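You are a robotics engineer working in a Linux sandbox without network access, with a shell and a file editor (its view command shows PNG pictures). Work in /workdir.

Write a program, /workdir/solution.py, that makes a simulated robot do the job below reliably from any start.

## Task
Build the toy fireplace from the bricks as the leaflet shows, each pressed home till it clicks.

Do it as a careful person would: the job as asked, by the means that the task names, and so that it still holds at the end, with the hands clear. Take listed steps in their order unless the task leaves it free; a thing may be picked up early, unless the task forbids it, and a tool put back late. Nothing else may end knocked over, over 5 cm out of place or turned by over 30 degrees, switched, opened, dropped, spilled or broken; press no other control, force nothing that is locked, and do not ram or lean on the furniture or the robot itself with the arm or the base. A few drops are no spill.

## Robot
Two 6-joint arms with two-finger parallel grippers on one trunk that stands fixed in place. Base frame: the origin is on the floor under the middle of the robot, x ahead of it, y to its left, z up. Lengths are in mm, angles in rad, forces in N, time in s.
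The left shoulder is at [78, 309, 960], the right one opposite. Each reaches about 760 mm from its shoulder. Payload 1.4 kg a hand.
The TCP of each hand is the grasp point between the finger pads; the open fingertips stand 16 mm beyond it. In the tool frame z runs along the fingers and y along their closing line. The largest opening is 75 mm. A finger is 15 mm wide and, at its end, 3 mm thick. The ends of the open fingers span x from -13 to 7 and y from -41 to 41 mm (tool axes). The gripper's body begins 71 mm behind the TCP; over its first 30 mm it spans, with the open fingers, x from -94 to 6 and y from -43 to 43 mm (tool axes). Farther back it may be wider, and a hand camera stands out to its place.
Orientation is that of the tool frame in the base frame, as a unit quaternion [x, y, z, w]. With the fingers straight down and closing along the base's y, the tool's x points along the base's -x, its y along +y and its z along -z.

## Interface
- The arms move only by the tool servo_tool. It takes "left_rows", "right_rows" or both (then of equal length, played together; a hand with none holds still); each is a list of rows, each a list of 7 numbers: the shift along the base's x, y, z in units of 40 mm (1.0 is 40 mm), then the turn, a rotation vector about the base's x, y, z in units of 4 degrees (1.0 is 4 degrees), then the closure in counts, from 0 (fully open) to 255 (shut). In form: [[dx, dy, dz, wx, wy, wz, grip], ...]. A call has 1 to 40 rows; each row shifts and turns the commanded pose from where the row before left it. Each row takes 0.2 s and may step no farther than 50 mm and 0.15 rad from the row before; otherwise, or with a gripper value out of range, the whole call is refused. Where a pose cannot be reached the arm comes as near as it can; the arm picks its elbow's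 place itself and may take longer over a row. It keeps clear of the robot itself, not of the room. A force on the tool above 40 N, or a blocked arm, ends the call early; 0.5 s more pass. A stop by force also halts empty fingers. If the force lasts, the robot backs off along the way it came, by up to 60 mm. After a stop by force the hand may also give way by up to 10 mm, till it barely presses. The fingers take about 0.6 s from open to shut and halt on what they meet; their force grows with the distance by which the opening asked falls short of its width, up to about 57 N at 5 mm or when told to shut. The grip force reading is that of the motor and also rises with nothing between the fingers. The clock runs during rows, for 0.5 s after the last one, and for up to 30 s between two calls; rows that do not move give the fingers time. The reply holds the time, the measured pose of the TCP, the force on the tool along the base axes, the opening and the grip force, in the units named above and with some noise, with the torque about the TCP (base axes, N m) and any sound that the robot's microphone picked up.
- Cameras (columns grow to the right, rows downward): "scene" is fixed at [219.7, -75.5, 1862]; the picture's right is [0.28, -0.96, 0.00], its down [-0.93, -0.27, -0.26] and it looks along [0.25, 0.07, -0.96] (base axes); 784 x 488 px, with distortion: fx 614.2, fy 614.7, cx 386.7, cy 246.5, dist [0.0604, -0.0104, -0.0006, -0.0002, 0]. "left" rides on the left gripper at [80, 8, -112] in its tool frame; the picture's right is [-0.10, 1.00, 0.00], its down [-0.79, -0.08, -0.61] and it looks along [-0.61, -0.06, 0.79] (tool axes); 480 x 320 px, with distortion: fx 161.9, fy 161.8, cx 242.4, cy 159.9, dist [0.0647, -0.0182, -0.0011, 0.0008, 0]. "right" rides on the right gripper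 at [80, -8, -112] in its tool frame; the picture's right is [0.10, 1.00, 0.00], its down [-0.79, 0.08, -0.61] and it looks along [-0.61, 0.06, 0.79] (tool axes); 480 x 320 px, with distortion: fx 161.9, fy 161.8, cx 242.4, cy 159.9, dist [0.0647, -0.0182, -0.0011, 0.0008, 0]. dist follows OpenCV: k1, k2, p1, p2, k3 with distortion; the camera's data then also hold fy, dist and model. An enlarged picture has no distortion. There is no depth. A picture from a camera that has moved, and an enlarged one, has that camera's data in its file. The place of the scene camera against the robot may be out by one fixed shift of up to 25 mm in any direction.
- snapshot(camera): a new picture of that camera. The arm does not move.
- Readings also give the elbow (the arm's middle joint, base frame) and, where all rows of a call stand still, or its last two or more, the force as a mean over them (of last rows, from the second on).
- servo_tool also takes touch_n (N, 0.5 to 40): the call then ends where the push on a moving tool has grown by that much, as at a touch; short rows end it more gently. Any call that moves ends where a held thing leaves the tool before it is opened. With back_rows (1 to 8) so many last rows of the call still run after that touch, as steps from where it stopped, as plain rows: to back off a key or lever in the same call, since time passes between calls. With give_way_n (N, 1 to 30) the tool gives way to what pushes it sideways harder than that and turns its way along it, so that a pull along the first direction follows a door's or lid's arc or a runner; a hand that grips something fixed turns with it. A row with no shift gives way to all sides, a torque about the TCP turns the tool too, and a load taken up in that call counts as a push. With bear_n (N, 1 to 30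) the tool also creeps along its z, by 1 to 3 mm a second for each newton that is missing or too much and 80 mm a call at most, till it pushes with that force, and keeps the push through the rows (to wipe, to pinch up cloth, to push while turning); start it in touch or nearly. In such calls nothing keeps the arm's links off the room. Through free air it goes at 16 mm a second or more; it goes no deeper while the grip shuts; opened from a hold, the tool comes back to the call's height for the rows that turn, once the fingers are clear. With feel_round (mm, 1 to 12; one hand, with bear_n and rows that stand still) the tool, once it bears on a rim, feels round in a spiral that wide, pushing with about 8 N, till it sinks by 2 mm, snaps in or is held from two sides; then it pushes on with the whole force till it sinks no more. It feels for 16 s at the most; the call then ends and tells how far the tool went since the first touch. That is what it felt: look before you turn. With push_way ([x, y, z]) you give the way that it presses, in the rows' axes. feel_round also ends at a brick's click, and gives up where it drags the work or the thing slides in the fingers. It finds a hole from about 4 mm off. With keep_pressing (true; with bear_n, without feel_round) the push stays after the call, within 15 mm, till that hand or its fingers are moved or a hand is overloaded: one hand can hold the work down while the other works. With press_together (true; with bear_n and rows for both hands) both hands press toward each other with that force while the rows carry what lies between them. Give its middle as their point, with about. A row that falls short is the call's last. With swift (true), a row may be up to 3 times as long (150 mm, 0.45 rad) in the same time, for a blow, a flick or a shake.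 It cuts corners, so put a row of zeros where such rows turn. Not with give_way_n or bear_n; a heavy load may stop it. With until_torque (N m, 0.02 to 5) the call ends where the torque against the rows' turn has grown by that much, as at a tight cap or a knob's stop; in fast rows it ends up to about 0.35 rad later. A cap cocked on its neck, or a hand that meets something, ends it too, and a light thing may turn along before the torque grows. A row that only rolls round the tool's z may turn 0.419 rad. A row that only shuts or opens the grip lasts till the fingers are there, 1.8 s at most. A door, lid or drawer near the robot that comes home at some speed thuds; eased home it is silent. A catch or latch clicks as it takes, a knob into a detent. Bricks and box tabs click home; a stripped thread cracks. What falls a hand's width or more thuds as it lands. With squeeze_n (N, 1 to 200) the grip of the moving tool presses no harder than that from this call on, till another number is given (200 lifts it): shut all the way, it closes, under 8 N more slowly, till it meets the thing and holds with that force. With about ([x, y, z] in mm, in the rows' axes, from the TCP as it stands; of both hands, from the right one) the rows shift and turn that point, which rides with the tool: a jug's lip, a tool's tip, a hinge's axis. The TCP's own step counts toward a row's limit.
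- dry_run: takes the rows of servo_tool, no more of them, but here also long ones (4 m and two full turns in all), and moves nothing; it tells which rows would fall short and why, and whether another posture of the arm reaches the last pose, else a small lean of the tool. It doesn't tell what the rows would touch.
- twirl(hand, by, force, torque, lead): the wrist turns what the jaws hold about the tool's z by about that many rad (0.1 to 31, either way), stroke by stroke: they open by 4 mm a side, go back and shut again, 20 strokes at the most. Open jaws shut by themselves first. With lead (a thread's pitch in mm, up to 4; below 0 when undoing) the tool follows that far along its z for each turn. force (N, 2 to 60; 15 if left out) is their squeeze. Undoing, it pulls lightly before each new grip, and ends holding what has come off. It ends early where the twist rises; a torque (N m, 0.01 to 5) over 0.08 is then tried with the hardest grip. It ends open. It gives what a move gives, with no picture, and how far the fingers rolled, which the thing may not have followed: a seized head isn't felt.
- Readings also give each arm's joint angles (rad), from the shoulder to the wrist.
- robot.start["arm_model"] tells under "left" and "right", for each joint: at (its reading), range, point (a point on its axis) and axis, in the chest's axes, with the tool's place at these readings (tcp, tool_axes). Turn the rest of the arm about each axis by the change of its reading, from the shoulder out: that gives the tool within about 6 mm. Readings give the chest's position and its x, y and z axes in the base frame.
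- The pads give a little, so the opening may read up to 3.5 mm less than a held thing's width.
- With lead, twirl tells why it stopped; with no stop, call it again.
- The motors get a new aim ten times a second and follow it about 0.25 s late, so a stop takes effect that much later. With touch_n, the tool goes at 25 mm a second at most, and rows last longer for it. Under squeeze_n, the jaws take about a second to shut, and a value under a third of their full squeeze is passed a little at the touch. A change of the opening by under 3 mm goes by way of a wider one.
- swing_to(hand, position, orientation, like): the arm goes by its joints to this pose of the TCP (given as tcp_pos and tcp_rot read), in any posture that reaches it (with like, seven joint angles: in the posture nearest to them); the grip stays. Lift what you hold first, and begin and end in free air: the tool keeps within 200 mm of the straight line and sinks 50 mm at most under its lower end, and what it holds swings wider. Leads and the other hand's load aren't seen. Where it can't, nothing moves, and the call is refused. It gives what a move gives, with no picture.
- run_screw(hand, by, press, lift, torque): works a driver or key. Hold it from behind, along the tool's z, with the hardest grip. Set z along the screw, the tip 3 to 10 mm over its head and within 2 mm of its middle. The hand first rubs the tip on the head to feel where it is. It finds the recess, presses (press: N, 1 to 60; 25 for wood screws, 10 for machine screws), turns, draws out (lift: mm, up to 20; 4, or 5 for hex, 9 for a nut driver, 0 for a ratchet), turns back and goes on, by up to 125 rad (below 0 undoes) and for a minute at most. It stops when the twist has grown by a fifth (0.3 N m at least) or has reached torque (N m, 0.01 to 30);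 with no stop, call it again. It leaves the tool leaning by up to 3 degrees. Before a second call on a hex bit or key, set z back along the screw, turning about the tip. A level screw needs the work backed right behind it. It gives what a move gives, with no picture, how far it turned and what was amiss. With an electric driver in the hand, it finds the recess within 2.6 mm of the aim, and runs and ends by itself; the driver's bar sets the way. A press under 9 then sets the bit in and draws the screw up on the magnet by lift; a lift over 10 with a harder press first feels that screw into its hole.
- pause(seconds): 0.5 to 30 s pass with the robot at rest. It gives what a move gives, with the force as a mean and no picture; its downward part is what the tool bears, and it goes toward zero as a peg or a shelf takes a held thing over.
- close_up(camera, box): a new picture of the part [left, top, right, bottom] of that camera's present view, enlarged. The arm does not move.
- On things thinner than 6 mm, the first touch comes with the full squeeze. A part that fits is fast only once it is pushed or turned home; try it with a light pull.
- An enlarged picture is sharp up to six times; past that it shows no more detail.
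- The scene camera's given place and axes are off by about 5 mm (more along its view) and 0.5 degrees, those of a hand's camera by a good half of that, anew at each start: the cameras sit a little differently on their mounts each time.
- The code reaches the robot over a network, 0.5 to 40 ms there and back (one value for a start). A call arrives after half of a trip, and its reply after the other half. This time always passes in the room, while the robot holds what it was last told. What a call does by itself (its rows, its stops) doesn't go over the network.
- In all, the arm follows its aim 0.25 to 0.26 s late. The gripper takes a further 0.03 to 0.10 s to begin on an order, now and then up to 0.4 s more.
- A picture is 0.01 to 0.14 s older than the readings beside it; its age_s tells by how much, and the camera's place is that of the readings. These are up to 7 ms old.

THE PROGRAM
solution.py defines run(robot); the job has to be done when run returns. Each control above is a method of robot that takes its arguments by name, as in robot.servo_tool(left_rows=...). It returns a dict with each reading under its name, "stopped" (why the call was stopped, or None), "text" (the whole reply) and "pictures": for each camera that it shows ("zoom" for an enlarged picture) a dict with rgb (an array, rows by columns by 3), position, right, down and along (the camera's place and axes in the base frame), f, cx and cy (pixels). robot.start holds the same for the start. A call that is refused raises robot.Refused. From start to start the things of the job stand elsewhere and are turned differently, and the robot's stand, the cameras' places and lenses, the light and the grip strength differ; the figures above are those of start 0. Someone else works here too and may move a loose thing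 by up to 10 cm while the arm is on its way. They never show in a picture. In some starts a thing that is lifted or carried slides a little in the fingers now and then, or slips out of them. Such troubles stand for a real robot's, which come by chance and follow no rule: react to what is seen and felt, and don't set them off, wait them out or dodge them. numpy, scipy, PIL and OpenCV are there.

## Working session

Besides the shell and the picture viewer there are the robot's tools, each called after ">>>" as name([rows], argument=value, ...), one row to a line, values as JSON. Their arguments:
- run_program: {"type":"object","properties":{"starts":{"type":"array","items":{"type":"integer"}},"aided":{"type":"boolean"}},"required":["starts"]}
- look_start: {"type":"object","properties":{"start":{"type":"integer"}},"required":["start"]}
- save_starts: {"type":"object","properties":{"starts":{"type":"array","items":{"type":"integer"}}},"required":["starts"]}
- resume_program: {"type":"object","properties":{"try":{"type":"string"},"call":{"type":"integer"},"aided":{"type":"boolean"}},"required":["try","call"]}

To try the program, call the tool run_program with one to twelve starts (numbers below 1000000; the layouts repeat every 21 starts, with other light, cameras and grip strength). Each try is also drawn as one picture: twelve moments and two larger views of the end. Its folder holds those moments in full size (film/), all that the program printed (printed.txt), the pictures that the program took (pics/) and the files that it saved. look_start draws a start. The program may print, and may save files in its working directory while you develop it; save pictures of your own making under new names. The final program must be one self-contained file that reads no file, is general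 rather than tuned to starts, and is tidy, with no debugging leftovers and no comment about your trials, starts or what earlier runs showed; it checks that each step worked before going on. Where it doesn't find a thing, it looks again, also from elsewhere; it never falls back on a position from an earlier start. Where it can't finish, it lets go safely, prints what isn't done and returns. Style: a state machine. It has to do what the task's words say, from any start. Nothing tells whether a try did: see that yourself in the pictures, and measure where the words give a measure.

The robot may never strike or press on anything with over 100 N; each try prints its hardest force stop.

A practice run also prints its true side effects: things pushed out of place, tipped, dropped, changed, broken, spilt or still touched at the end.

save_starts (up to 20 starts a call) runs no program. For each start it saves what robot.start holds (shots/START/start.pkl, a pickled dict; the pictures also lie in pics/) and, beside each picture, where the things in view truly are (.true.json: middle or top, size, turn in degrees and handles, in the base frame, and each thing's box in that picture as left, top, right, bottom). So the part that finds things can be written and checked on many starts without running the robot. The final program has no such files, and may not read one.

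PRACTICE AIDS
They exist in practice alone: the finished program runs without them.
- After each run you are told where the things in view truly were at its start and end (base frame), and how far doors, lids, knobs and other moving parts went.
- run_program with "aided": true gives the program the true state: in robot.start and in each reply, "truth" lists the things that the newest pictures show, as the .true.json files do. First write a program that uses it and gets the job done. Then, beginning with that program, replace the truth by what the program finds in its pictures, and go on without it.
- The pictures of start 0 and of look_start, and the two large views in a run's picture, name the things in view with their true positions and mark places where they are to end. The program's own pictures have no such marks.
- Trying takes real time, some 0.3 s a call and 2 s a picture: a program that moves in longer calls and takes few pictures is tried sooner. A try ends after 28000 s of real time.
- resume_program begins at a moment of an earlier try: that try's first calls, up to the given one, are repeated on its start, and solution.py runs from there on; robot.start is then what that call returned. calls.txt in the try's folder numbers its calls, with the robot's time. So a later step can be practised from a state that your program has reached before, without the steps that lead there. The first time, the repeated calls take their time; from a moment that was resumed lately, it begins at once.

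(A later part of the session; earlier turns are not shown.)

```bash
cd /workdir && cat src/d_arm.py src/e_table.py
```

```text
# ---------------------------------------------------------------- one arm

WIDEST, TIP = 75.0, 16.0


def slab(*levels):
    return Solid([(x, y, z) for z, xs, ys in levels for x in xs for y in ys])


FINGER = (slab((TIP, (6.5, -7), (0, 3)), (-10, (6.5, -32), (0, 8))),
          slab((-10, (6.5, -32), (0, 8)), (-32, (6.5, -53), (0, 22)), (-68, (6.5, -88), (0, 25))))
PALM = slab((-66, (9, -95), (-62, 62)), (-101, (9, -95), (-62, 62)))
WRIST = slab((-101, (-9, -79), (-35, 35)), (-135, (20, -115), (-68, 68)), (-270, (20, -115), (-68, 68)))
BOOM = slab((-98, (62, 108), (-28, 28)), (-145, (-10, 108), (-28, 28)))


def finger_solids(width):
    mirror = np.diag([1.0, -1, 1, 1])
    return [part.moved(side @ shift(y=width / 2)) for side in (np.eye(4), mirror) for part in FINGER]


def clearance(tool, openings, points, level):
    """How far the hand, at these openings, keeps from the points and its body from the table."""
    near = carry(inv(tool), points)
    near[:, 1] = np.abs(near[:, 1])
    near = near[(near[:, 2] < TIP + 20) & (near[:, 1] < 90) & (np.abs(near[:, 0]) < np.minimum(70 - near[:, 2], 140))]
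    gaps = [carry(tool, solid.corners)[:, 2].min() - level - 4 for solid in (PALM, WRIST, BOOM)]
    gaps += [solid.gap(near[near[:, 2] < -40]).min(initial=25) - 5 for solid in (PALM, WRIST, BOOM)]
    gaps += [part.gap(near - (0, width / 2, 0)).min(initial=20) for width in openings for part in FINGER]
    return min(gaps)


class Trouble(Exception):
    """A step did not work; the message says what was seen."""


class Arm:
    """One arm with its camera. Its poses are true ones, corrected for the errors of its readings."""

    # How large each error may be: the arm's seat, the joints' zeros, their sag, and the camera's mount.
    LIKELY = np.r_[[3] * 3, [0.3 * DEG] * 3, [1.5 * DEG] * 6, [0.7 * DEG] * 2, [2 * DEG] * 2, [3] * 3, [0.4 * DEG] * 3]
    STIFFNESS = np.array([300, 300, 300, 11, 11, 11]) * 1000.0

    def __init__(self, robot, side):
        self.robot, self.side = robot, side
        start = robot.start
        self.chain = Chain(start["arm_model"][side], pose(start["chest position"], np.array(start["chest axes"]).T))
        first = start["pictures"][side]
        self.view, self.bulge = Picture(first), np.array(first.get("dist", [0, 0]))[:2]
        self.mount = inv(self.chain.tool) @ self.view.read
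        self.mount[:3, 3] = 80, np.sign(self.mount[1, 3]) * 7.9, -111.6
        self.bias = (self.view.read @ inv(self.mount) - self.chain.tool)[:3, 3]
        self.eye = self.mount.copy()
        self.errors = np.zeros(len(self.LIKELY))
        self.outward = np.sign(self.chain.foot[1])
        self.opening = WIDEST
        self.note(start)
        self.aim = self.read

    def note(self, reply):
        axes = Rotation.from_quat(reply[self.side + "_tcp_rot"]).as_matrix()
        self.read = pose(reply[self.side + "_tcp_pos"] + self.bias, axes)
        self.width = reply[self.side + "_width"]
        self.force = np.array(reply[self.side + "_contact_force"])

    def camera_at(self, read, errors=None):
        e = self.errors if errors is None else errors
        q = self.chain.joints(read)
        _, points, axes = self.chain.forward(q)
        levers = dot(axes, np.cross(carry(read, (-44, 0, -100)) - points, -UP)) / 300
        bent = self.chain.forward(q + e[6:12] + np.r_[0, e[12:16], 0] * levers)[0]
        seat = shift(*self.chain.foot, self.chain.shoulder[1])
        return seat @ from_twist(e[:6]) @ inv(seat) @ bent @ self.mount @ from_twist(e[16:])

    @property
    def camera(self):
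        return self.camera_at(self.read)

    @property
    def tool(self):
        return self.camera @ inv(self.eye)

    def reading_for(self, tool):
        read = tool
        for _ in range(4):
            if self.chain.room(read) < -0.1:
                break
            read = read @ inv(self.camera_at(read) @ inv(self.eye)) @ tool
        return read

    def room(self, tools):
        return self.chain.room(tools @ (self.eye @ inv(self.mount @ from_twist(self.errors[16:]))), self.errors[6:12])

    def screens(self):
        """The hand's own parts, in its camera's frame."""
        return [solid.moved(inv(self.eye)) for solid in finger_solids(self.width) + [PALM]]

    def enlarge(self, box):
        reply = self.robot.close_up(camera=self.side, box=np.round(box, 1).tolist())
        picture = Picture(reply["pictures"]["zoom"])
        self.read = picture.read @ inv(self.mount)
        return picture

    def look(self, points, least=40):
        """An enlarged picture that takes in the points (camera frame) as far as the view does."""
        flat = points[:, :2] / np.maximum(points[:, 2:], 0.4 * norm(points)[:, None])
        r2 = np.minimum(dot(flat, flat), 2.5)[:, None]
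        pixels = self.view.centre + self.view.f * flat * (1 + self.bulge[0] * r2 + self.bulge[1] * r2 ** 2)
        low, high = np.clip([pixels.min(0), pixels.max(0)], 0, self.view.size)
        half = self.view.size * np.clip(((high - low) / self.view.size).max() / 2, least / self.view.size[0], 0.5)
        middle = np.clip((low + high) / 2, half, self.view.size - half)
        return self.enlarge(np.r_[middle - half, middle + half])

    def look_at(self, place, radius):
        around = np.array([(1, 0, 0), (-1, 0, 0), (0, 1, 0), (0, -1, 0), (0, 0, 0.5), (0, 0, -0.5)]) * radius
        return self.look(carry(inv(self.camera), place) + around)

    def play(self, reads, rest=1, free=True):
        """Steps through the poses (as read), then stands for some rows. Tells whether a click was heard.

        In free air, the way the arm comes to rest off its command is learnt and allowed for in the next move.
        """
        closure = float(np.clip(255 * (1 - self.opening / WIDEST), 0, 255))
        rows, clicked = [], False
        for read in reads:
            step, spin = (read - self.aim)[:3, 3], to_twist(read @ inv(self.aim))[3:]
            count = int(max(norm(step) / 45, norm(spin) / 0.14)) + 1
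            rows += [np.r_[step / 40 / count, spin / (4 * DEG) / count, closure].tolist()] * count
            self.aim = read
        rows += [[0.0] * 6 + [closure]] * rest
        for first in range(0, len(rows), 40):
            reply = self.robot.servo_tool(**{self.side + "_rows": rows[first:first + 40]})
            self.note(reply)
            clicked |= "click" in reply["text"]
            if reply["stopped"] or "out of reach" in reply["text"]:
                self.aim = self.read
                raise Trouble(reply["stopped"] or f"the {self.side} arm fell short")
        if free:
            self.aim = between(self.aim, self.read, 0.5 if norm((self.aim - self.read)[:3, 3]) < 5 else 1)
        return clicked

    def follow(self, way, pace=40, **options):
        """Goes along a way of true poses, gathering speed at its start and easing in at its end."""
        way = [self.tool] + list(way)
        legs = [max(norm((b - a)[:3, 3]) / pace, norm(to_twist(b @ inv(a))[3:]) / 0.13, 1e-6)
                for a, b in zip(way, way[1:])]
        marks, steps = np.r_[0, np.cumsum(legs)], np.zeros(1)
        while steps.sum() < marks[-1]:
            rows = np.arange(len(steps) + 1.0)
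            steps = np.minimum(np.minimum(0.4 + 0.35 * rows, 0.1 + 0.25 * rows[::-1]), 1)
        along = np.interp(np.cumsum(steps) / steps.sum() * marks[-1], marks, np.arange(len(way)))
        poses = [between(way[int(t)], way[int(t) + 1], t % 1) for t in np.minimum(along, len(legs) - 1e-9)]
        return self.play([self.reading_for(tool) for tool in poses], **options)

    def raised(self, tool, height):
        """The pose lifted to the height, and drawn in toward the shoulder as far as the arm needs."""
        inward = np.r_[unit(self.chain.foot - tool[:2, 3]), 0]
        rise = max(0, height - tool[2, 3])
        tries = np.array([shift(*inward * pull + UP * rise * share) @ tool
                          for share in (1, 0.75, 0.5, 0.25) for pull in np.linspace(0, 1.5 * rise * share, 25)])
        return next(iter(tries[self.room(tries) > min(0.05, self.room(tool))]), tool)

    def swing(self, end, height):
        """A way up to the height, round by an even turn of all joints, and down to the end."""
        a, b = self.raised(self.tool, height), self.raised(end, height)
        qa, qb = self.chain.joints(a), self.chain.joints(b)
        count = int(max(norm((b - a)[:3, 3]) / 20, np.abs(qb - qa).max() / 0.12)) + 2
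        over = [self.chain.forward(qa + (qb - qa) * t)[0] for t in np.linspace(0, 1, count)[1:-1]]
        return [a] + [self.raised(tool, min(a[2, 3], b[2, 3])) for tool in over] + [b, end]

    def leaning(self, read, force, point):
        """The command with which the soft joints, standing at this pose, put the force on the point."""
        q = self.chain.joints(read)
        _, points, axes = self.chain.forward(q)
        torques = dot(axes, np.cross(carry(read, point) - points, force))
        for share in (1, 0.8, 0.6, 0.4, 0.2, 0):
            command = self.chain.forward(q + torques / self.STIFFNESS * np.r_[1, 1, 1, share, share, share])[0]
            if self.chain.room(command) > 0.01:
                break
        return command

    def grip(self, opening, **options):
        self.opening = opening
        return self.play([], rest=3, **options)


def calibrate(sights, base):
    """Fits each arm's errors and the base plate's pose to sights of it: (arm, reading, pose in the camera)."""
    arms = list(dict.fromkeys(arm for arm, _, _ in sights))
    size = len(Arm.LIKELY)
    scale = np.array([1.2, 1.2, 1.5, 7 / DEG, 7 / DEG, 7 / DEG])
    level = lambda v: shift(*base[:3, 3] + v[:3]) @ turn(z=yaw_of(base) + v[3] * DEG)

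    def misfit(sight, own, common):
        arm, read, seen = sight
        return to_twist(inv(level(common)) @ arm.camera_at(read, own * Arm.LIKELY) @ seen) * scale

    x = np.zeros(size * len(arms) + 4)
    for round_ in range(4):
        tie = np.r_[np.ones(len(x) - 4), np.zeros(4)]
        A, b = np.diag(tie), -tie * x
        for sight in sights:
            used = np.r_[arms.index(sight[0]) * size + np.arange(size), len(x) - 4 + np.arange(4)]
            off = misfit(sight, *np.split(x[used], [size]))
            J = np.array([misfit(sight, *np.split(x[used] + d, [size])) - off for d in 0.01 * np.eye(size + 4)]).T * 100
            weight = 1 / (1 + dot(off, off) / 25) if round_ > 1 else 1
            A[np.ix_(used, used)] += weight * J.T @ J
            b[used] -= weight * J.T @ off
        x += np.linalg.solve(A, b)
    for k, arm in enumerate(arms):
        arm.errors = x[k * size:(k + 1) * size] * Arm.LIKELY
    return level(x[-4:])


# ---------------------------------------------------------------- the table and what lies on it

def tint(rgb):
    """A colour without its brightness."""
    logs = np.log(np.asarray(rgb, float) + 8)
    return logs - logs.mean(-1, keepdims=True)


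def disc(radius):
    return cv2.getStructuringElement(cv2.MORPH_ELLIPSE, (2 * int(round(radius)) + 1,) * 2)


def silhouette(picture, solids, grow=0):
    """The pixels that the solids (camera frame) cover."""
    mask = np.zeros(picture.rgb.shape[:2], np.uint8)
    for solid in solids:
        if solid.corners[:, 2].max() > 20:
            pixels = np.clip(picture.project(solid.corners), -30000, 30000)
            cv2.fillConvexPoly(mask, cv2.convexHull(pixels.round().astype(np.int32)), 1)
    return cv2.dilate(mask, disc(grow))


def colour_round(picture, T):
    """The table's colour round the base plate, which has the pose T in the camera's frame."""
    outer, inner = (silhouette(picture, [Solid(carry(T, BASE.corners * scale))]) for scale in (1.5, 1.15))
    return np.median(picture.rgb[outer > inner], 0)


def bare_table(picture, colour):
    """The pixels of the large smooth regions that have the table's tint."""
    logs = np.log(cv2.GaussianBlur(picture.soft, (0, 0), 0.9))
    steep = np.sqrt(sum(cv2.Sobel(logs, cv2.CV_32F, *way) ** 2 for way in ((1, 0), (0, 1))).mean(2)) / 8
    off = norm(tint(cv2.GaussianBlur(picture.rgb, (0, 0), 1.5)) - tint(colour))
    smooth = cv2.morphologyEx(((steep < 0.028) & (off < 0.14)).astype(np.uint8), cv2.MORPH_OPEN, disc(2))
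    count, labels, stats, _ = cv2.connectedComponentsWithStats(smooth, connectivity=4)
    large = [k for k in range(1, count) if stats[k, cv2.CC_STAT_AREA] > 3000 and np.median(off[labels == k]) < 0.07]
    return cv2.dilate(np.isin(labels, large).astype(np.uint8), disc(1))


class Piece:
    """A loose brick and its pose."""

    def __init__(self, shape, place):
        self.shape, self.place, self.failures = shape, place, 0

    @property
    def middle(self):
        return carry(self.place, self.shape.middle)


class Table:
    """A map of where the table's top was seen."""

    CELL, SIZE = 2.5, (480, 880)

    def __init__(self, level):
        self.level = level
        self.frame = shift(0, -self.CELL * self.SIZE[1] / 2, level) @ np.diag([self.CELL, self.CELL, 1, 1])
        self.top = self.bare = np.zeros(self.SIZE[::-1], np.uint8)
        self.fence, self.inset = np.zeros((0, 3)), np.zeros(self.top.shape)

    def places(self, mask):
        return carry(self.frame, np.c_[columns, rows, 0 * rows])

    def flat(self, picture, camera, mask):
        """A mask of the picture, laid on the map."""
        H = picture.lens @ (inv(camera) @ self.frame)[:3][:, [0, 1, 3]]
        ahead = H[2, 0] * np.arange(self.SIZE[0]) + H[2, 1] * np.arange(self.SIZE[1])[:, None] + H[2, 2] > 0
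        return cv2.warpPerspective(mask, H, self.SIZE, flags=cv2.WARP_INVERSE_MAP | cv2.INTER_NEAREST) * ahead

    def add(self, pictures, camera, screens, colour, known):
        """Enters pictures from one place. Gives the middle and radius of each small patch that is not explained."""
        bare, hidden, viewed = (np.zeros_like(self.top) for _ in range(3))
        solids = screens + [shape.hull.moved(inv(camera) @ place) for shape, place in known]
        for picture in pictures:
            hand = silhouette(picture, screens, 4)
            bare |= self.flat(picture, camera, bare_table(picture, colour) & ~hand)
            hidden |= self.flat(picture, camera, silhouette(picture, solids, 4))
            viewed |= self.flat(picture, camera, 1 - hand)
        self.top, self.bare = self.top | bare, cv2.erode(bare, disc(2))
        patches = cv2.morphologyEx(bare, cv2.MORPH_CLOSE, disc(40 / self.CELL)) & viewed & ~bare & ~hidden
        count, labels = cv2.connectedComponents(cv2.morphologyEx(patches, cv2.MORPH_OPEN, disc(2)))
        found = [self.places(labels == k) for k in range(1, count)]
        return [(p.mean(0), norm(p - p.mean(0)).max()) for p in found if len(p) * self.CELL ** 2 > 200]

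    def outline(self, base):
        """Finds the table's edges. All but the near one count as a fence: the leaflet or a wall may stand there."""
        corners = carry(np.linalg.inv(self.frame) @ base, BASE.corners * 1.3)[:, :2].astype(np.int32)
        cv2.fillConvexPoly(self.top, cv2.convexHull(corners), 1)
        top = cv2.morphologyEx(self.top, cv2.MORPH_CLOSE, disc(40 / self.CELL))
        labels = cv2.connectedComponents(top)[1]
        top = (labels == labels[tuple(corners.mean(0).astype(int)[::-1])]).astype(np.uint8)
        self.inset = cv2.distanceTransform(top, cv2.DIST_L2, 5) * self.CELL
        soft = cv2.GaussianBlur(top.astype(np.float32), (0, 0), 8)
        rim = top > cv2.erode(top, disc(1))
        outward = -unit(np.stack(np.gradient(soft)[::-1] + (0 * soft,), -1)[rim])
        far = np.flatnonzero(outward[:, 0] > -0.5)[::3]
        self.fence = np.vstack([self.places(rim)[far] + height * (UP + 0.2 * outward[far] * (1, 0, 0))
                                for height in (5, 25, 50, 80, 110, 140, 170, 200, 230)])

    def cells(self, points):
        cells = carry(np.linalg.inv(self.frame), points)[..., :2].round().astype(int)
        cells = np.clip(cells, 0, np.array(self.SIZE) - 1)
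        return cells[..., 1], cells[..., 0]


def kinds_coloured(rgb, colour, brightness):
    """The kinds of brick that may look like this beside a table of that colour and brightness."""
    seen = np.r_[tint(rgb) - tint(colour), np.log((np.mean(rgb) + 8) / (brightness + 8))]
    return [kind for kind in KINDS if norm((seen - kind.colour) * (1, 1, 1, 0.3)) < 0.19 + 0.25 * norm(kind.colour[:3])]


def identify(picture, camera, screens, colour, place):
    """The brick that stands on the table near the place; None if the picture shows none for sure."""
    bare = bare_table(picture, colour)
    things = cv2.morphologyEx(1 - (bare | silhouette(picture, screens, 3)), cv2.MORPH_OPEN, disc(4))
    if not things.any():
        return None
    labels, cells = cv2.connectedComponents(things)[1], np.argwhere(things)
    nearest = cells[norm(cells[:, ::-1] - picture.project(carry(inv(camera), place))).argmin()]
    mask = (labels == labels[tuple(nearest)]).astype(np.uint8)
    mask &= silhouette(picture, [Solid(carry(inv(camera) @ shift(*place), CANDLE.corners * (8, 8, 0.1)))])
    inner, ring = cv2.erode(mask, disc(3)) > 0, (cv2.dilate(mask, disc(15)) & bare) > 0
    if not inner.any() or not ring.any():
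        return None
    best, found = 1.25, None
    for shape in kinds_coloured(np.median(picture.rgb[inner], 0), colour, picture.rgb[ring].mean()):
        middle = on_level(picture, camera, np.argwhere(inner)[:, ::-1], place[2] + shape.middle[2]).mean(0)
        fit = fit_parts(picture, alone(shape), inv(camera) @ shift(*middle[:2], place[2]), screens, 9,
                        (4, 4, 3, 0.01, 0.01, 0.1), turns=np.arange(0, shape.period, 2.2 / shape.radius), count=4)
        own = silhouette(picture, [shape.hull.moved(fit.T)], 2)
        overlap = (own & mask).sum() / (own | mask).sum()
        if fit.quality > 0.55 and overlap > 0.6 and fit.quality + overlap > best:
            best, found = fit.quality + overlap, Piece(shape, levelled(camera @ fit.T))
    return found
```

```bash
cd /workdir && cat src/f_plan.py; cat exp/surv.py exp/rec.py
```

```text
# ---------------------------------------------------------------- planning

LEAD_IN = 3.2
HOVER = 32.0
NEVER = 1e6


class Grasp:
    """The hand's pose on a brick. It is tilted about the closing line, toward the camera's side if positive."""

    def __init__(self, spin, tilt, place, width, cost=0.0):
        self.spin, self.tilt, self.width = spin, tilt, width
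        self.cost = cost + (tilt / 30) ** 2
        self.tool = (shift(*place) @ turn(z=spin * DEG) @ shift(z=7 * abs(np.sin(tilt * DEG)))
                     @ turn(y=-tilt * DEG) @ FINGERS_DOWN @ shift(z=-TIP))


@functools.lru_cache(None)
def grasps_of(shape):
    """The ways to hold an upright brick by its sides, without those that its symmetry repeats."""
    found = []
    for spin in (0, 180) if shape.form == "slope" else range(0, round(shape.period / DEG), 90):
        width = 2 * shape.half[1 - spin // 90 % 2]
        heights = ((3.0, 0),) if shape.height == PLATE else ((7.5, 0), (12.8, 0.8))
        offsets = (-1.5,) if shape.form == "round" else (0, 3.5, -3.5) if shape is WHITE else (0, 6, -6)
        for tilt, offset, (height, cost) in itertools.product((0, 10, -10, 20, -20, 30, 40), offsets, heights):
            if width < 50:
                place = carry(turn(z=spin * DEG), (offset, 0, height))
                found.append(Grasp(spin, tilt, place, width, cost + abs(offset) / 20))
    return found


@functools.lru_cache(None)
def presses_of(shape):
    """The ways to stand the fingertips on a brick's studs."""
    found = []
    for spin, tilt in itertools.product(range(0, 360, 15 if shape.form == "round" else 90), (0, 10, -10, 20, 30)):
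        rows = len(np.unique(shape.studs[:, 1 - spin // 90 % 2]))
        width = {1: 0, 3: 2 * PITCH - 3}.get(rows, PITCH - 3)
        found.append(Grasp(spin, tilt, shape.studs.mean(0) + UP * STUD_HEIGHT, width, 0.5 * (rows == 1)))
    return found


STUD_GRIPS = [Grasp(spin, tilt, (x, y, PLATE + 0.6), PITCH + 2 * STUD_RADIUS, np.hypot(x, y) / 60)
              for spin in range(0, 360, 90) for tilt in (0, 10, 20, 30, 40)
              for x in (-64, -32, 0, 32, 64) for y in (-32, 0, 32)]


@functools.lru_cache(None)
def blocked_sides(goal, built):
    """The directions in which a neighbour stands close by the goal (base plate's frame)."""
    points = skin_of(parts_of(built))
    sides = np.array([(1, 0, 0), (-1, 0, 0), (0, 1, 0), (0, -1, 0)], float)
    beside = lambda side: carry(inv(shift(*2 * side + 5 * UP) @ goal.place), points)
    return sides[[goal.shape.hull.gap(beside(side)).min() < -0.3 for side in sides]]


@functools.lru_cache(None)
def fittings(goal, built):
    """The holds with which the hand fits in at a goal: grasps, the brick's poses, openings to let go, and costs."""
    points, sides, found = skin_of(parts_of(built)), blocked_sides(goal, built), []
    squeezed = 5 * (np.abs(sides).sum(0).max() > 1)
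    for grasp, twin in itertools.product(grasps_of(goal.shape), goal.shape.twins):
        tool = shift(z=LEAD_IN * (goal.shape is HEARTH)) @ goal.place @ twin @ grasp.tool
        for spare, cost in ((9, 0), (5, 0.7)) if grasp.tilt <= 30 else ():
            gap = clearance(tool, (grasp.width, grasp.width + spare), points, 0)
            if gap > 1.4:
                cost += squeezed + grasp.cost + (grasp.tilt / 20) ** 2 + max(0, 3 - gap) / 2
                found.append((grasp, goal.place @ twin, grasp.width + spare, cost))
                break
    return sorted(found, key=lambda item: item[-1])


def strain(arm, tools, rise=HOVER):
    """The cost of reaching each pose from above, which grows toward the ends of the arm's reach."""
    room = np.minimum(arm.room(tools), arm.room(shift(z=rise) @ tools))
    usable = (room > 0.05) & (tools[..., 1, 3] * arm.outward > -150)
    return np.where(usable, np.clip(0.2 - room, 0, 1) * 5, NEVER)


def at_spots(spots, yaws):
    poses = np.tile(np.array([turn(z=yaw) for yaw in yaws]), (len(spots), 1, 1, 1))
    poses[..., :3, 3] = spots[:, None]
    return poses


class Move:
    """One arm takes a piece from its pose to a target; with a goal, that target is on the base plate."""

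    def __init__(self, arm, piece, grasp, start, opening, target, release, goal=None):
        self.arm, self.piece, self.grasp, self.start, self.opening = arm, piece, grasp, start, opening
        self.target, self.release, self.goal = target, release, goal
        self.held = None


class Site:
    """What is known of the table, the base plate and the bricks, and the moves that this allows."""

    def __init__(self, arms, base):
        self.arms, self.table, self.plate = arms, Table(base[2, 3]), Piece(BASE, base)
        self.built, self.loose, self.shunned = [], [], {}

    def things(self, but=None):
        fixed = [] if but is self.plate else [(shape, self.plate.place @ place) for shape, place in parts_of(self.built)]
        return fixed + [(piece.shape, piece.place) for piece in self.loose if piece is not but]

    def obstacles(self, but=None):
        return np.vstack([skin_of(self.things(but)), self.table.fence])

    def missing(self):
        """The kinds of which fewer loose bricks are known than are still needed."""
        needed = [goal.shape for goal in GOALS if goal not in self.built]
        return [kind for kind in KINDS if needed.count(kind) > sum(piece.shape is kind for piece in self.loose)]

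    def outlook(self, bases):
        """For poses of the base plate, the cost of building the rest there, and the goal to go on with at the first."""
        @functools.lru_cache(None)
        def cost(goal, built):
            best, tried = np.full(len(bases), NEVER), set()
            for grasp, place, _, own in fittings(goal, built):
                kind = grasp.tilt, round(yaw_of(place @ turn(z=grasp.spin * DEG)) / (45 * DEG))
                todo = best > own
                if kind not in tried and todo.any():
                    tried.add(kind)
                    reach = np.min([strain(arm, bases[todo] @ (place @ grasp.tool)) for arm in self.arms], 0)
                    best[todo] = np.minimum(best[todo], own + reach)
            return best

        total, first, built = 0, None, frozenset(self.built)
        for step in LEAFLET:
            orders = list(itertools.permutations([goal for goal in step if goal not in built]))
            if orders[0]:
                costs = np.array([sum(cost(goal, built.union(order[:k])) for k, goal in enumerate(order))
                                  for order in orders])
                total, first = total + costs.min(0), first or orders[costs[:, 0].argmin()][0]
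            built = built.union(step)
        return total, first

    def picks(self, pieces, onward):
        """The ways to take up one of the pieces, cheapest first, given the onward cost for each arm and grasp."""
        options = []
        for piece, ((arm, grasp), later) in itertools.product(pieces, onward.items()):
            starts = piece.place @ piece.shape.twins
            costs = strain(arm, starts @ grasp.tool) + grasp.cost + later + piece.failures
            options += [(cost, arm, piece, grasp, start) for cost, start in zip(costs, starts) if cost < NEVER]
        points = {piece: self.obstacles(piece) for piece in pieces}
        for cost, arm, piece, grasp, start in sorted(options, key=lambda option: option[0])[:400]:
            for spare, margin in ((18, 4), (10, 2)):
                opening = grasp.width + spare
                if clearance(start @ grasp.tool, (grasp.width, opening), points[piece], self.table.level) > margin:
                    yield cost, Move(arm, piece, grasp, start, opening, None, grasp.width + 12)
                    break

    def free_spots(self, piece, keep_out=None):
        """Places on the table with room for the piece, and a cost for how cramped each is."""
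        spots = self.table.places((self.table.inset > piece.shape.radius + 14)
                                  & (np.indices(self.table.top.shape) % 8 == 0).all(0))
        spots = spots[np.min([norm(spots[:, :2] - arm.chain.foot) for arm in self.arms], 0) < 570]
        points = self.obstacles(piece) if keep_out is None else np.vstack([self.obstacles(), keep_out])
        berth = cKDTree(points[:, :2]).query(spots[:, :2])[0] - piece.shape.radius
        return spots[berth > 14], np.clip(45 - berth[berth > 14], 0, None) / 30

    def reach_map(self, shape, spots):
        """For each arm and grasp, the cost of reaching the shape at each spot, twin and yaw; and those poses."""
        poses = at_spots(spots, np.arange(24) * 15 * DEG).reshape(len(spots), len(shape.twins), -1, 4, 4)
        plain = {}
        for arm, grasp in itertools.product(self.arms, grasps_of(shape)):
            if (arm, grasp.spin, grasp.tilt) not in plain:
                cost = strain(arm, poses @ grasp.tool)
                plain[arm, grasp.spin, grasp.tilt] = np.where(cost < 0.4, 2 * cost, NEVER)
        return {(arm, grasp): plain[arm, grasp.spin, grasp.tilt]
                for arm in self.arms for grasp in grasps_of(shape)}, poses

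    def set_down(self, piece, onward=None, keep_out=None):
        """The cheapest move that puts the piece down where it can be taken on; its cost comes first."""
        spots, cramped = self.free_spots(piece, keep_out)
        if not len(spots):
            return NEVER, None
        reach, poses = self.reach_map(piece.shape, spots)
        points = self.obstacles(piece)
        detour = (2.5 + cramped + norm(spots - piece.middle) / 500 + norm(spots - self.plate.middle) / 500)[:, None]

        def posed(hold, spot, yaw):
            place = poses[spot, reach[hold][spot, :, yaw].argmin(), yaw]
            openings = hold[1].width, hold[1].width + 18
            return place if clearance(place @ hold[1].tool, openings, points, self.table.level) > 7 else None

        for _ in range(2):
            takers = [hold for hold, cost in (onward or {}).items() if cost < NEVER]
            later = np.array([reach[hold].min(1) + hold[1].cost + onward[hold] for hold in takers] or [0 * detour])
            totals = {hold: cost.min(1) + later.min(0) + detour for hold, cost in reach.items()}
            onward = {hold: total.min() for hold, total in totals.items()}
            for cost, move in itertools.islice(self.picks([piece], onward), 8):
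                total = totals[move.arm, move.grasp]
                for spot, yaw in zip(*np.unravel_index(np.argsort(total, axis=None)[:80], total.shape)):
                    if total[spot, yaw] >= NEVER:
                        break
                    move.target = posed((move.arm, move.grasp), spot, yaw)
                    if move.target is not None and (
                            not takers or posed(takers[later[:, spot, yaw].argmin()], spot, yaw) is not None):
                        return cost, move
        return NEVER, None

    def fetch(self, goal):
        """The next move on the cheapest way of a loose brick to the goal; None if there is none."""
        pieces = [piece for piece in self.loose if piece.shape is goal.shape and lean_of(piece.place) < 0.5]
        ends, onward = {}, {}
        for (grasp, place, release, cost), arm in itertools.product(fittings(goal, frozenset(self.built)), self.arms):
            cost = cost + strain(arm, self.plate.place @ place @ grasp.tool)
            cost += self.shunned.get((goal, arm, grasp.spin, grasp.tilt), 0)
            if cost < onward.get((arm, grasp), NEVER):
                onward[arm, grasp], ends[arm, grasp] = cost, (place, release, goal)
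        best = next(self.picks(pieces, onward), (NEVER, None))
        if best[1]:
            best[1].target, best[1].release, best[1].goal = ends[best[1].arm, best[1].grasp]
        if onward and best[0] > min(onward.values()) + 3.5:
            best = min([best] + [self.set_down(piece, onward) for piece in pieces], key=lambda item: item[0])
        return best[1]

    def in_the_way(self, piece, target):
        """The outline that a piece sweeps on its slide to the target, and the loose bricks within it."""
        way = [between(piece.place, target, t) for t in np.linspace(0, 1, 9)]
        swept = Solid(np.vstack([carry(place, piece.shape.corners * (1, 1, 40) - 20 * UP) for place in way]))
        blockers = [other for other in self.loose
                    if other is not piece and swept.gap(carry(other.place, other.shape.skin)).min() < 7]
        return skin_of([(piece.shape, place) for place in way]), blockers

    def better_place(self):
        """The move that slides the base plate to where the rest is cheapest to build; its cost comes first."""
        base, grid = self.plate.place, np.arange(-200, 201, 20)
        spots = base[:3, 3] + np.array([(x, y, 0) for x in grid for y in grid])
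        spots = spots[np.min([norm(spots[:, :2] - arm.chain.foot) for arm in self.arms], 0) < 540]
        yaws = np.arange(-45, 46, 15) * DEG
        targets = at_spots(spots, yaw_of(base) + yaws).reshape(-1, 4, 4)
        costs = (4 + norm(spots - base[:3, 3])[:, None] / 40 + np.abs(yaws) * 3).ravel()
        corners = np.array([carry(target, BASE.corners) for target in targets])
        keep = self.table.inset[self.table.cells(corners)].min(1) > 18
        targets, costs = targets[keep], costs[keep]
        if not len(targets):
            return NEVER, None
        costs = costs + np.min([self.outlook(targets @ twin)[0] for twin in BASE.twins[:1 if self.built else 2]], 0)
        chosen = [k for k in np.argsort(costs)[:150] if costs[k] < NEVER]
        ranked = sorted((costs[k] + 2.5 * len(self.in_the_way(self.plate, targets[k])[1]), k) for k in chosen)
        points = np.vstack([self.obstacles(self.plate), skin_of(self.things()[1:len(self.built) + 1])])
        grips = [grasp for grasp in STUD_GRIPS if clearance(base @ grasp.tool, (30,), points, self.table.level) > 4]
        tools, own = np.array([grasp.tool for grasp in grips]), np.array([grasp.cost for grasp in grips])
        for cost, k in ranked if grips else ():
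            reach = np.array([strain(arm, base @ tools) + strain(arm, targets[k] @ tools) + own for arm in self.arms])
            if reach.min() < NEVER:
                arm, grip = np.unravel_index(reach.argmin(), reach.shape)
                return cost, Move(self.arms[arm], self.plate, grips[grip], base, 29.5, targets[k], 29.5)
        return NEVER, None

    def raking(self, piece):
        """Moves that draw a piece nearer under the closed fingertips, the best first."""
        options, points = [], self.obstacles(piece)
        top = carry(piece.place, piece.shape.hull.corners)
        top = np.r_[top[top[:, 2] > top[:, 2].max() - 2, :2].mean(0), top[:, 2].max()]
        for arm, tilt, roll, veer in itertools.product(self.arms, range(20, 61, 5), (90, -90), (0, 20, -20, 40, -40)):
            out = top[:2] - arm.chain.foot
            facing = shift(*top) @ turn(z=np.arctan2(out[1], out[0]))
            tool = facing @ shift(x=4) @ turn(y=-tilt * DEG) @ turn(z=roll * DEG) @ FINGERS_DOWN @ shift(z=-TIP)
            pull = shift(*(facing @ turn(z=veer * DEG))[:3, 0] * -np.clip(norm(out) - 590, 45, 130))
            cost = strain(arm, np.array([tool, pull @ tool]), 20).sum() + tilt / 15 + abs(veer) / 40
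            if cost < NEVER and min(clearance(shift(z=4) @ T, (0,), points, self.table.level)
                                    for T in (tool, between(tool, pull @ tool, 0.5), pull @ tool)) > 3:
                grasp = Grasp(0, 0, (0, 0, 0), 0)
                grasp.tool = inv(piece.place) @ tool
                cost += 3 * len(self.in_the_way(piece, pull @ piece.place)[1])
                options.append((cost, Move(arm, piece, grasp, piece.place, 0, pull @ piece.place, 0)))
        return [move for _, move in sorted(options, key=lambda option: option[0])]
def lookouts(arm):
    z = arm.chain.shoulder[1]
    for out, side, rise, tilt in ((420, -160, 90, 24), (420, 160, 90, 24), (230, 160, 75, 8), (230, -160, 75, 8)):
        yield shift(*arm.chain.foot + (out, side * arm.outward), z + rise) @ turn(y=-tilt * DEG) @ FINGERS_DOWN
def arc(a,end):
    qa,qb=a.chain.joints(a.read),a.chain.joints(a.reading_for(end))
    count=int(max(norm(end[:3,3]-a.read[:3,3])/26,np.abs(qb-qa).max()/.09))+2
    way=[]
    for t in (1-np.cos(np.arange(1,count+1)/count*np.pi))/2:
        r=a.chain.forward(qa+(qb-qa)*t)[0]; l=shift(z=max(0,min(a.read[2,3],end[2,3])-r[2,3]))@r
        way.append(l if a.chain.room(l)>0 else r)
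    a.play(way)
def park(a): arc(a,shift(230,a.outward*450,960)@turn(z=a.outward*.6)@FINGERS_DOWN)
def run(robot):
    R=Rec(robot); out=dict(pics=[]); A=[Arm(R,h) for h in ('right','left')]; B=None
    try:
        for a in A: a.opening=46; park(a)
        for a in A:
            for T in lookouts(a):
                arc(a,T)
                p=a.enlarge((0,0,480,320))
                n,lab,stats,cen=cv2.connectedComponentsWithStats(green_mask(p.rgb))
                for k in 1+np.argsort(-stats[1:,4])[:2]:
                    x,y,w,h,area=stats[k]
                    if area<300: continue
                    z=a.look(p.rays([(x-8,y-8),(x+w+8,y+h+8),(x-8,y+h+8),(x+w+8,y-8)]))
                    F=find_base(z,a.camera,a.screens())
                    if F is not None: B=levelled(a.camera@F); break
                if B is not None: break
            if B is not None: break
            park(a)
        print('plate',len(R.log),tw(B))
        if a is A[1]: A=A[::-1]
        S=[]
        for a in A:
            eyes=[]; rng=np.random.default_rng(0); pl=B[:3,3]; az=np.arctan2(*(pl[:2]-a.chain.foot)[::-1])
            for roll in (-1.5,-.9,-.3,.3,.9,1.5):
                for _ in range(3000):
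                    T=shift(*(pl+[rng.uniform(-260,30),rng.uniform(-260,260),rng.uniform(100,200)]))@turn(z=az)@turn(x=rng.uniform(-.2,.2),y=rng.uniform(-.6,.1))@turn(z=roll)@FINGERS_DOWN
                    c=carry(inv(T@a.mount),pl)
                    if abs(c[0]/c[2])<.6 and -.55<c[1]/c[2]<-.35 and T[0,3]>280 and c[2]>220 and a.chain.room(T)>.1: break
                else: continue
                arc(a,T)
                p=a.look_at(pl,135); T=find_base(p,a.camera,a.screens())
                if T is not None: S.append((a,a.read,nearest_twin(T,inv(a.camera)@B,np.pi)))
                if len(eyes)<3:
                    e=find_fingers(a.look(carry(inv(a.mount),[(6,0,8)])),a.mount,a.width)
                    if e is not None: eyes.append(e)
            if eyes: a.eye=a.mount@from_twist(np.median([to_twist(inv(a.mount)@e) for e in eyes],0))
            B=calibrate(S,B); print(a.side,len(S),len(eyes),tw(B))
            for i,T in enumerate(lookouts(a)):
                arc(a,T)
                boxes=[(0,0,255,170),(225,0,480,170)]+[(x,y,x+138,y+92) for x in (51,171,291) for y in (0,74)]
                for j,b in enumerate(boxes):
                    p=a.enlarge(b); out['pics'].append(dict(side=a.side,pose=i,box=j,call=len(R.log)-1,camera=a.camera,eye=a.eye,width=a.width))
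            park(a)
        out['B']=B; out['arms']={a.side:(a.errors,a.eye) for a in A}
    finally:
        pickle.dump(out,open('out.pkl','wb')); R.save()


import pickle, time
class Rec:
    def __init__(s, robot):
        s._r=robot; s.start=robot.start; s.Refused=robot.Refused; s.log=[]
    def __getattr__(s,name):
        def f(**k):
            r=getattr(s._r,name)(**k)
            q=dict(r)
            if q.get('pictures'):
                q['pictures']={c:dict(p,rgb=None) for c,p in q['pictures'].items()}
            s.log.append((name,k,q))
            return r
        return f
    def save(s): pickle.dump((s.start,s.log),open('log.pkl','wb'))
np.set_printoptions(precision=2,suppress=True,linewidth=170)
def tw(T): return to_twist(T)/[1,1,1,DEG,DEG,DEG]
def extra(t): return [l for l in t.split('\n') if l and not l.startswith(('left_','right_','time','chest')) and 'allow a turn' not in l]
def draw(fits,name,k=2):
    pic=fits[0].outline.picture
    im=cv2.resize(pic.rgb[:,:,::-1],None,fx=k,fy=k,interpolation=cv2.INTER_CUBIC)
    for f in fits:
        if not len(f.outline): continue
        _,px,_=f.outline.drawn(f.T)
        for p,v in zip(px,f.support):
            q=((p+.5)*k-.5).round().astype(int)
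            if 0<=q[0]<im.shape[1]-1 and 0<=q[1]<im.shape[0]-1: im[q[1]:q[1]+2,q[0]:q[0]+2]=(255,255,0) if v>.3 else (255,0,255)
    if name: cv2.imwrite(name+'.jpg',im)
    return im
```

```bash
cd /workdir && cat exp/phys0.py exp/phys1.py dev.py sub.py mont.py show.sh; cat tmp/sv3.py; ls runs tmp | head -100
```

```text
class X:
    def __init__(s,robot,sides=('left','right')):
        s.R=R=Rec(robot); s.A={h:Arm(R,h) for h in ('left','right')}
        tr=robot.start['truth']; s.tr=tr[1:]
        t=tr[0]; s.B=shift(*t['centre'][:2],740)@turn(z=t['yaw']*DEG); B0=s.B
        for a in s.A.values(): a.opening=46; s.park(a)
        S=[]
        for h in sides:
            a=s.A[h]; eyes=[]
            rng=np.random.default_rng(0); pl=s.B[:3,3]; az=np.arctan2(*(pl[:2]-a.chain.foot)[::-1])
            for roll in (-1.5,-.9,-.3,.3,.9,1.5):
                for _ in range(5000):
                    T=shift(*(pl+[rng.uniform(-200,60),rng.uniform(-200,200),rng.uniform(80,200)]))@turn(z=az)@turn(x=rng.uniform(-.2,.2),y=rng.uniform(-.6,.1))@turn(z=roll)@FINGERS_DOWN
                    c=carry(inv(T@a.mount),pl)
                    if a.chain.room(T)[0]>.1 and abs(c[0]/c[2])<.6 and -.55<c[1]/c[2]<-.35 and T[0,3]>280 and c[2]>220: break
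                else: continue
                a.play(a.arc(a.tool,T))
                p=a.look_at(pl,125); T=find_base(p,a.camera,740,a.screens())
                if T is not None: S.append((a,a.read,nearest_twin(T,inv(a.camera)@s.B,np.pi)))
                if len(eyes)<3:
                    e=find_fingers(a.look(carry(inv(a.mount),[(6,0,8)])),a.mount,a.width)
                    if e is not None: eyes.append(e)
            a.eye=a.mount@from_twist(np.median([to_twist(inv(a.mount)@e) for e in eyes],0))
            s.park(a)
        s.B=calibrate(S,s.B)
        print(len(S),tw(s.B),np.std([tw(inv(s.B)@a.camera_at(r)@T) for a,r,T in S],0))
        s.W=s.B@inv(B0); s.parts=[(BASE,np.eye(4))]; s.n=0
    def park(s,a):
        sg=np.sign(a.chain.foot[1]); a.play(a.arc(a.tool,shift(280,sg*430,930)@turn(z=sg*.5)@FINGERS_DOWN))
    def name(s,t): return '%03d_%s'%(len(s.R.log),t)
    def see(s,a,shape,P,span,tag,turns=(0,)):
        p=a.look_at(carry(P,[0,0,shape.height/2]),shape.radius+4+span)
        f=fit_parts(p,[(shape,np.eye(4))],inv(a.camera)@P,a.screens(),span,(5,5,3,.01,.01,.2),turns=turns,count=2)
        draw([f],s.name(tag)); Q=a.camera@f.T; s.q=f.quality
        print('   ',tag,'q %.2f'%f.quality,tw(inv(P)@Q),'z %.2f'%(Q[2,3]-s.B[2,3]))
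        return Q
    def held(s,a,shape,H,tag='held'):
        p=a.look_at(carry(a.tool@H,[0,0,shape.height/2]),shape.radius+5)
        f=fit_parts(p,[(shape,np.eye(4))],inv(a.eye)@H,a.screens(),3,(3,3,3,.05,.05,.05))
        draw([f],s.name(tag)); Q=a.eye@f.T
        print('   ',tag,'q %.2f'%f.quality,tw(inv(H)@Q),'w',a.width,'in tool',tw(Q)[:3],'y-axis',Q[1,:3]/DEG)
        return Q
    def base(s,a,goal,shape=None,H=None,tag='base'):
        p=a.look_at(carry(s.B,goal[:3,3]*.5),75)
        sc=a.screens()+([x.moved(inv(a.eye)@H) for x in shape.solids] if shape else [])
        f=fit_parts(p,s.parts,inv(a.camera)@s.B,sc,6,(5,5,5,.03,.03,.05))
        draw([f],s.name(tag)); Q=a.camera@f.T
        if H is not None: print('   ',tag,'q %.2f'%f.quality,'moved',tw(inv(s.B)@Q),'piece rel goal',tw(inv(Q@goal)@a.tool@H),a.force)
        if a.force[2]<8: s.B=levelled(Q,s.B[2,3])
        return Q
    def pick(s,word,shape,goal,ks,z,opening,tilt=0,off=(0,0),sides=('right','left'),**opt):
        best=None
        for t in s.tr:
            if word not in t['name']: continue
            P=s.W@shift(*t['centre'][:2],740)@turn(z=t['yaw']*DEG)
            for h in sides:
                a=s.A[h]
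                for k in ks:
                    G=shift(*off,z)@turn(z=k*np.pi/2)@turn(y=-tilt*DEG)@FINGERS_DOWN@shift(z=-TIP)
                    for y in np.arange(0,6.2,shape.period):
                        r=min(a.room(P@turn(z=y)@G),a.room(s.B@goal@G),a.room(P@turn(z=y)@shift(z=70)@G),a.room(s.B@goal@shift(z=60)@G))
                        if best is None or r>best[0]: best=r,t,a,G,P@turn(z=y),k
        if best is None or best[0]<.02: print('no way',word); return None
        r,t,a,G,P,k=best; s.tr.remove(t)
        print(word,a.side,'room %.2f'%r,'k',k,'z',z,'tilt',tilt,'call',len(s.R.log))
        for o in s.A.values():
            if o is not a and abs(o.tool[1,3])<400: s.park(o)
        a.opening=opening
        a.play(a.arc(a.tool,P@shift(z=50)@G))
        P=levelled(s.see(a,shape,P,10,'hover',np.arange(-3,4)*.04))
        if s.q<.5: return None
        a.slide(P@shift(z=shape.height+7-z)@G)
        P=levelled(s.see(a,shape,P,4,'low'))
        a.slide(P@G,pace=8)
        P=levelled(s.see(a,shape,P,3,'down')); print('    err',tw(inv(P@G)@a.tool))
        a.slide(P@G); P=levelled(s.see(a,shape,P,2,'down')); print('    err',tw(inv(P@G)@a.tool))
        a.grip(0,**opt)
        a.slide(P@shift(z=70)@G); print('   ',extra(a.said))
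        return a,s.held(a,shape,inv(G))
    def hover(s,a,shape,H,goal,dx=(0,0),h=7,tol=.4,n=4):
        aim=goal@shift(*dx,h)
        a.play(a.arc(a.tool,s.B@goal@shift(z=60)@inv(H))+a.line(s.B@goal@shift(z=60)@inv(H),s.B@aim@shift(z=6)@inv(H),12))
        Q=s.base(a,goal,shape,H)
        for i in range(n):
            a.slide(Q@aim@inv(H),pace=4)
            Q=s.base(a,goal,shape,H)
            if norm(tw(inv(Q@aim)@a.tool@H)[:2])<tol: break
    def down(s,a,d,n=2,**k):
        r0=a.read
        st=a.play([shift(z=-d*(i+1)/n)@r0 for i in range(n)],rest=2,**k)
        print('    down',d,'went',a.read[:3,3]-r0[:3,3],tw(a.read@inv(r0))[3:],'F',a.force,st,extra(a.said))
        return 'click' in a.said
    def leave(s,a,shape,goal):
        w=a.width
        a.play([shift(z=max(0,a.force[2]-3))@a.read],rest=2); print('    unload',a.force)
        for d in (6,10): a.grip(w+d); print('    open',w+d,a.width,end='')
        print(); a.slide(shift(z=45)@a.tool)
        Q=s.base(a,goal); s.see(a,shape,Q@goal,5,'RESULT')
        a.slide(shift(z=30)@a.tool)
        if s.ok: s.parts.append((shape,goal))
def cell(c,r,z=0,yaw=0): return shift((c-4.5)*16,(2.5-r)*16,PLATE+z)@turn(z=yaw*DEG)
def run(robot):
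    x=X.__new__(X)
    try: x.__init__(robot); body(x)
    finally: x.R.save(); print(' '*1900+'.')
def both(x,a,shape,H,goal,Q):
    p=a.look_at(carry(a.tool@H,[0,0,5]),max(shape.radius+18,48))
    f1=fit_parts(p,[(shape,np.eye(4))],inv(a.eye)@H,a.screens(),2,(3,3,3,.05,.05,.05))
    H=a.eye@f1.T
    sc=a.screens()+[s.moved(f1.T) for s in shape.solids]
    f2=fit_parts(p,x.parts,inv(a.camera)@Q,sc,4,(5,5,5,.03,.03,.05))
    draw([f1,f2],x.name('both'))
    e=tw(inv(f2.T@goal)@f1.T); Q2=a.camera@f2.T
    print('     q %.2f %.2f'%(f1.quality,f2.quality),'e',e,'plate',tw(inv(Q)@Q2)[[0,1,2,5]],'F',a.force)
    return H,Q2,e
def body(x):
    var=abs(x.B[1,3]+17)<10
    for word,shape,goal,ks,z,op,dx in (('red',RED,cell(1.5,1.5),(0,1,2,3),8,46,(1,1)),('red',RED,cell(7.5,1.5),(0,1,2,3),8,46,(0,-2)),('black',BLACK,cell(4.5,5),(0,2),8,30,(1.5,0)),('beige',HEARTH,cell(4.5,2,0,90),(0,2),8,40,(-1,1)),('red',RED,cell(7.5,1.5,BRICK),(0,1,2,3),8,46,(-2,0))):
        g=x.pick(word,shape,goal,ks,z,op,off=(8,0) if shape is HEARTH else (0,0))
        if not g: continue
        a,H=g
        x.hover(a,shape,H,goal,dx,h=6,n=1,tol=.6)
        r0=a.read; t0=x.R.log[-2][2]['time_s']; Q=x.B
        if var:
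            st=a.play([],rest=2,bear_n=22,feel_round=10,push_way=[0,0,-1]); x.ok='heard: click' in a.said
            print('    FEEL',x.R.log[-1][2]['time_s']-t0,a.read[:3,3]-r0[:3,3],tw(a.read@inv(r0))[3:],a.force,extra(a.said))
            both(x,a,shape,H,goal,Q)
        else:
            x.ok=False
            x.down(a,5)
            for i in range(7):
                H,Q,e=both(x,a,shape,H,goal,Q)
                if e[2]<3.3: break
                d=-(Q@goal)[:3,:2]@(e[:2]+unit(e[:2])*.5)-UP*(1.5 if a.force[2]<5 else 0)
                r0=a.read; a.play([shift(*d*.5)@r0,shift(*d)@r0],rest=2); print('    slide',d,a.read[:3,3]-r0[:3,3],extra(a.said))
            for i in range(6):
                if x.down(a,4): x.ok=True; break
                H,Q,e=both(x,a,shape,H,goal,Q)
        x.leave(a,shape,goal)
import sys; sys.path.insert(0,'/workdir')
from lib import *
import lib
import pickle,time,types,json,glob,os
exec(open('/workdir/exp/rec.py').read())
def load(run):
    st,L=pickle.load(open(f'/workdir/runs/{run}/log.pkl','rb'))
    fs=sorted([f for f in glob.glob(f'/workdir/runs/{run}/pics/*.png') if not os.path.basename(f).startswith('000')],key=lambda f:int(os.path.basename(f).split('_')[0]))
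    i=0
    for n,k,r in L:
        for c,p in (r.get('pictures') or {}).items():
            p['file']=fs[i] if i<len(fs) else None; i+=1
    if i!=len(fs): print('pictures',i,'files',len(fs))
    return st,L
def getpic(r):
    p=list(r['pictures'].values())[0]
    return Picture(dict(p,rgb=cv2.imread(p['file'])[:,:,::-1]))
def survey(run):
    st,L=load(run); o=pickle.load(open(f'/workdir/runs/{run}/out.pkl','rb'))
    A={h:Arm(types.SimpleNamespace(start=st),h) for h in ('left','right')}
    for h,a in A.items(): a.errors,a.eye=o['arms'][h]; a.width=46
    V=[]
    for d in o['pics']:
        p=getpic(L[d['call']][2]); a=A[d['side']]; V.append((d,p,a.camera_at(p.read@inv(a.mount)),a.screens()))
    return A,o['B'],V,st
def sub(f,a,b,n=1):
    f='/workdir/'+f; s=open(f).read(); assert s.count(a)>=1,(f,a); assert n==0 or s.count(a)==n,(f,a,s.count(a)); open(f,'w').write(s.replace(a,b))
def between(f,a,b,new):
    f='/workdir/'+f; s=open(f).read(); i=s.index(a); j=s.index(b,i+1) if b else len(s); open(f,'w').write(s[:i]+new+s[j:])
import sys,cv2,numpy as np
cols=int(sys.argv[1]); w=int(sys.argv[2]); ims=[]
for f in sys.argv[3:]:
    im=cv2.resize(cv2.imread(f),(w,w*2//3),interpolation=cv2.INTER_AREA); cv2.putText(im,f.split('/')[-1][:-4],(3,14),0,.5,(0,255,255),1); ims.append(im)
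while len(ims)%cols: ims.append(ims[0]*0)
cv2.imwrite('/workdir/tmp/a.png',np.vstack([np.hstack(ims[i:i+cols]) for i in range(0,len(ims),cols)]))
grep -h -v -e ' low q' -e ' down q' -e ' err ' "$@" | sed -e 's/  */ /g' -e 's/None \[\]//' -e 's/piece rel goal//' -e 's/\[ /[/g' | cut -c1-420
import sys; sys.path.insert(0,'/workdir')
from dev import *
for s in map(int,sys.argv[1:]):
    A,B,V,st=survey(f'012_start{s}'); t=time.time()
    site=Site(list(A.values()),B); tb=site.table; col={}; n=0
    for d,p,cam,sc in V:
        if d['box']<2 and p.shows(p.project(carry(inv(cam),B[:3,3])),30): col[d['side']]=colour_round(p,inv(cam)@B)
    for i in range(0,len(V),8):
        d,p,cam,sc=V[i]
        for c,r in tb.add([V[i][1],V[i+1][1]],cam,sc,col[d['side']],site.things()):
            x=carry(inv(cam),c)
            if norm(c[:2]-cam[:2,3])>1.4*(cam[2,3]-c[2]): continue
            ps=[v[1] for v in V[i+2:i+8] if v[1].shows(v[1].project(x),r*v[1].f/x[2]*.9)]
            if not ps: continue
            n+=1; pc=identify(ps[0],cam,sc+[sh.hull.moved(inv(cam)@pl) for sh,pl in site.things()[1:]],col[d['side']],c)
            if pc: site.loose.append(pc)
    tb.outline(B)
    print(s,n,len(site.loose),[k.name for k in site.missing()],time.time()-t)
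    pickle.dump((tb.top,[(KINDS.index(p.shape),p.place) for p in site.loose]),open(f'/workdir/tmp/site{s}.pkl','wb'))
runs:
002_start1
003_start0
004_start12
005_start13
005_start4
006_start0
006_start6
007_start4
008_start4
009_start8
010_start25
010_start8
011_start8
012_start12
012_start13
012_start16
012_start19
012_start2
012_start3

tmp:
a.png
all0.png
all1.png
b.png
cal.pkl
cal1.py
cal2.py
fing.py
fr.py
id12.pkl
id3.pkl
site12.pkl
site13.pkl
site16.pkl
site19.pkl
site2.pkl
site3.pkl
sm.py
sv.py
sv2.py
sv3.py
t.py
t1.py
t2.py
t3.py
```

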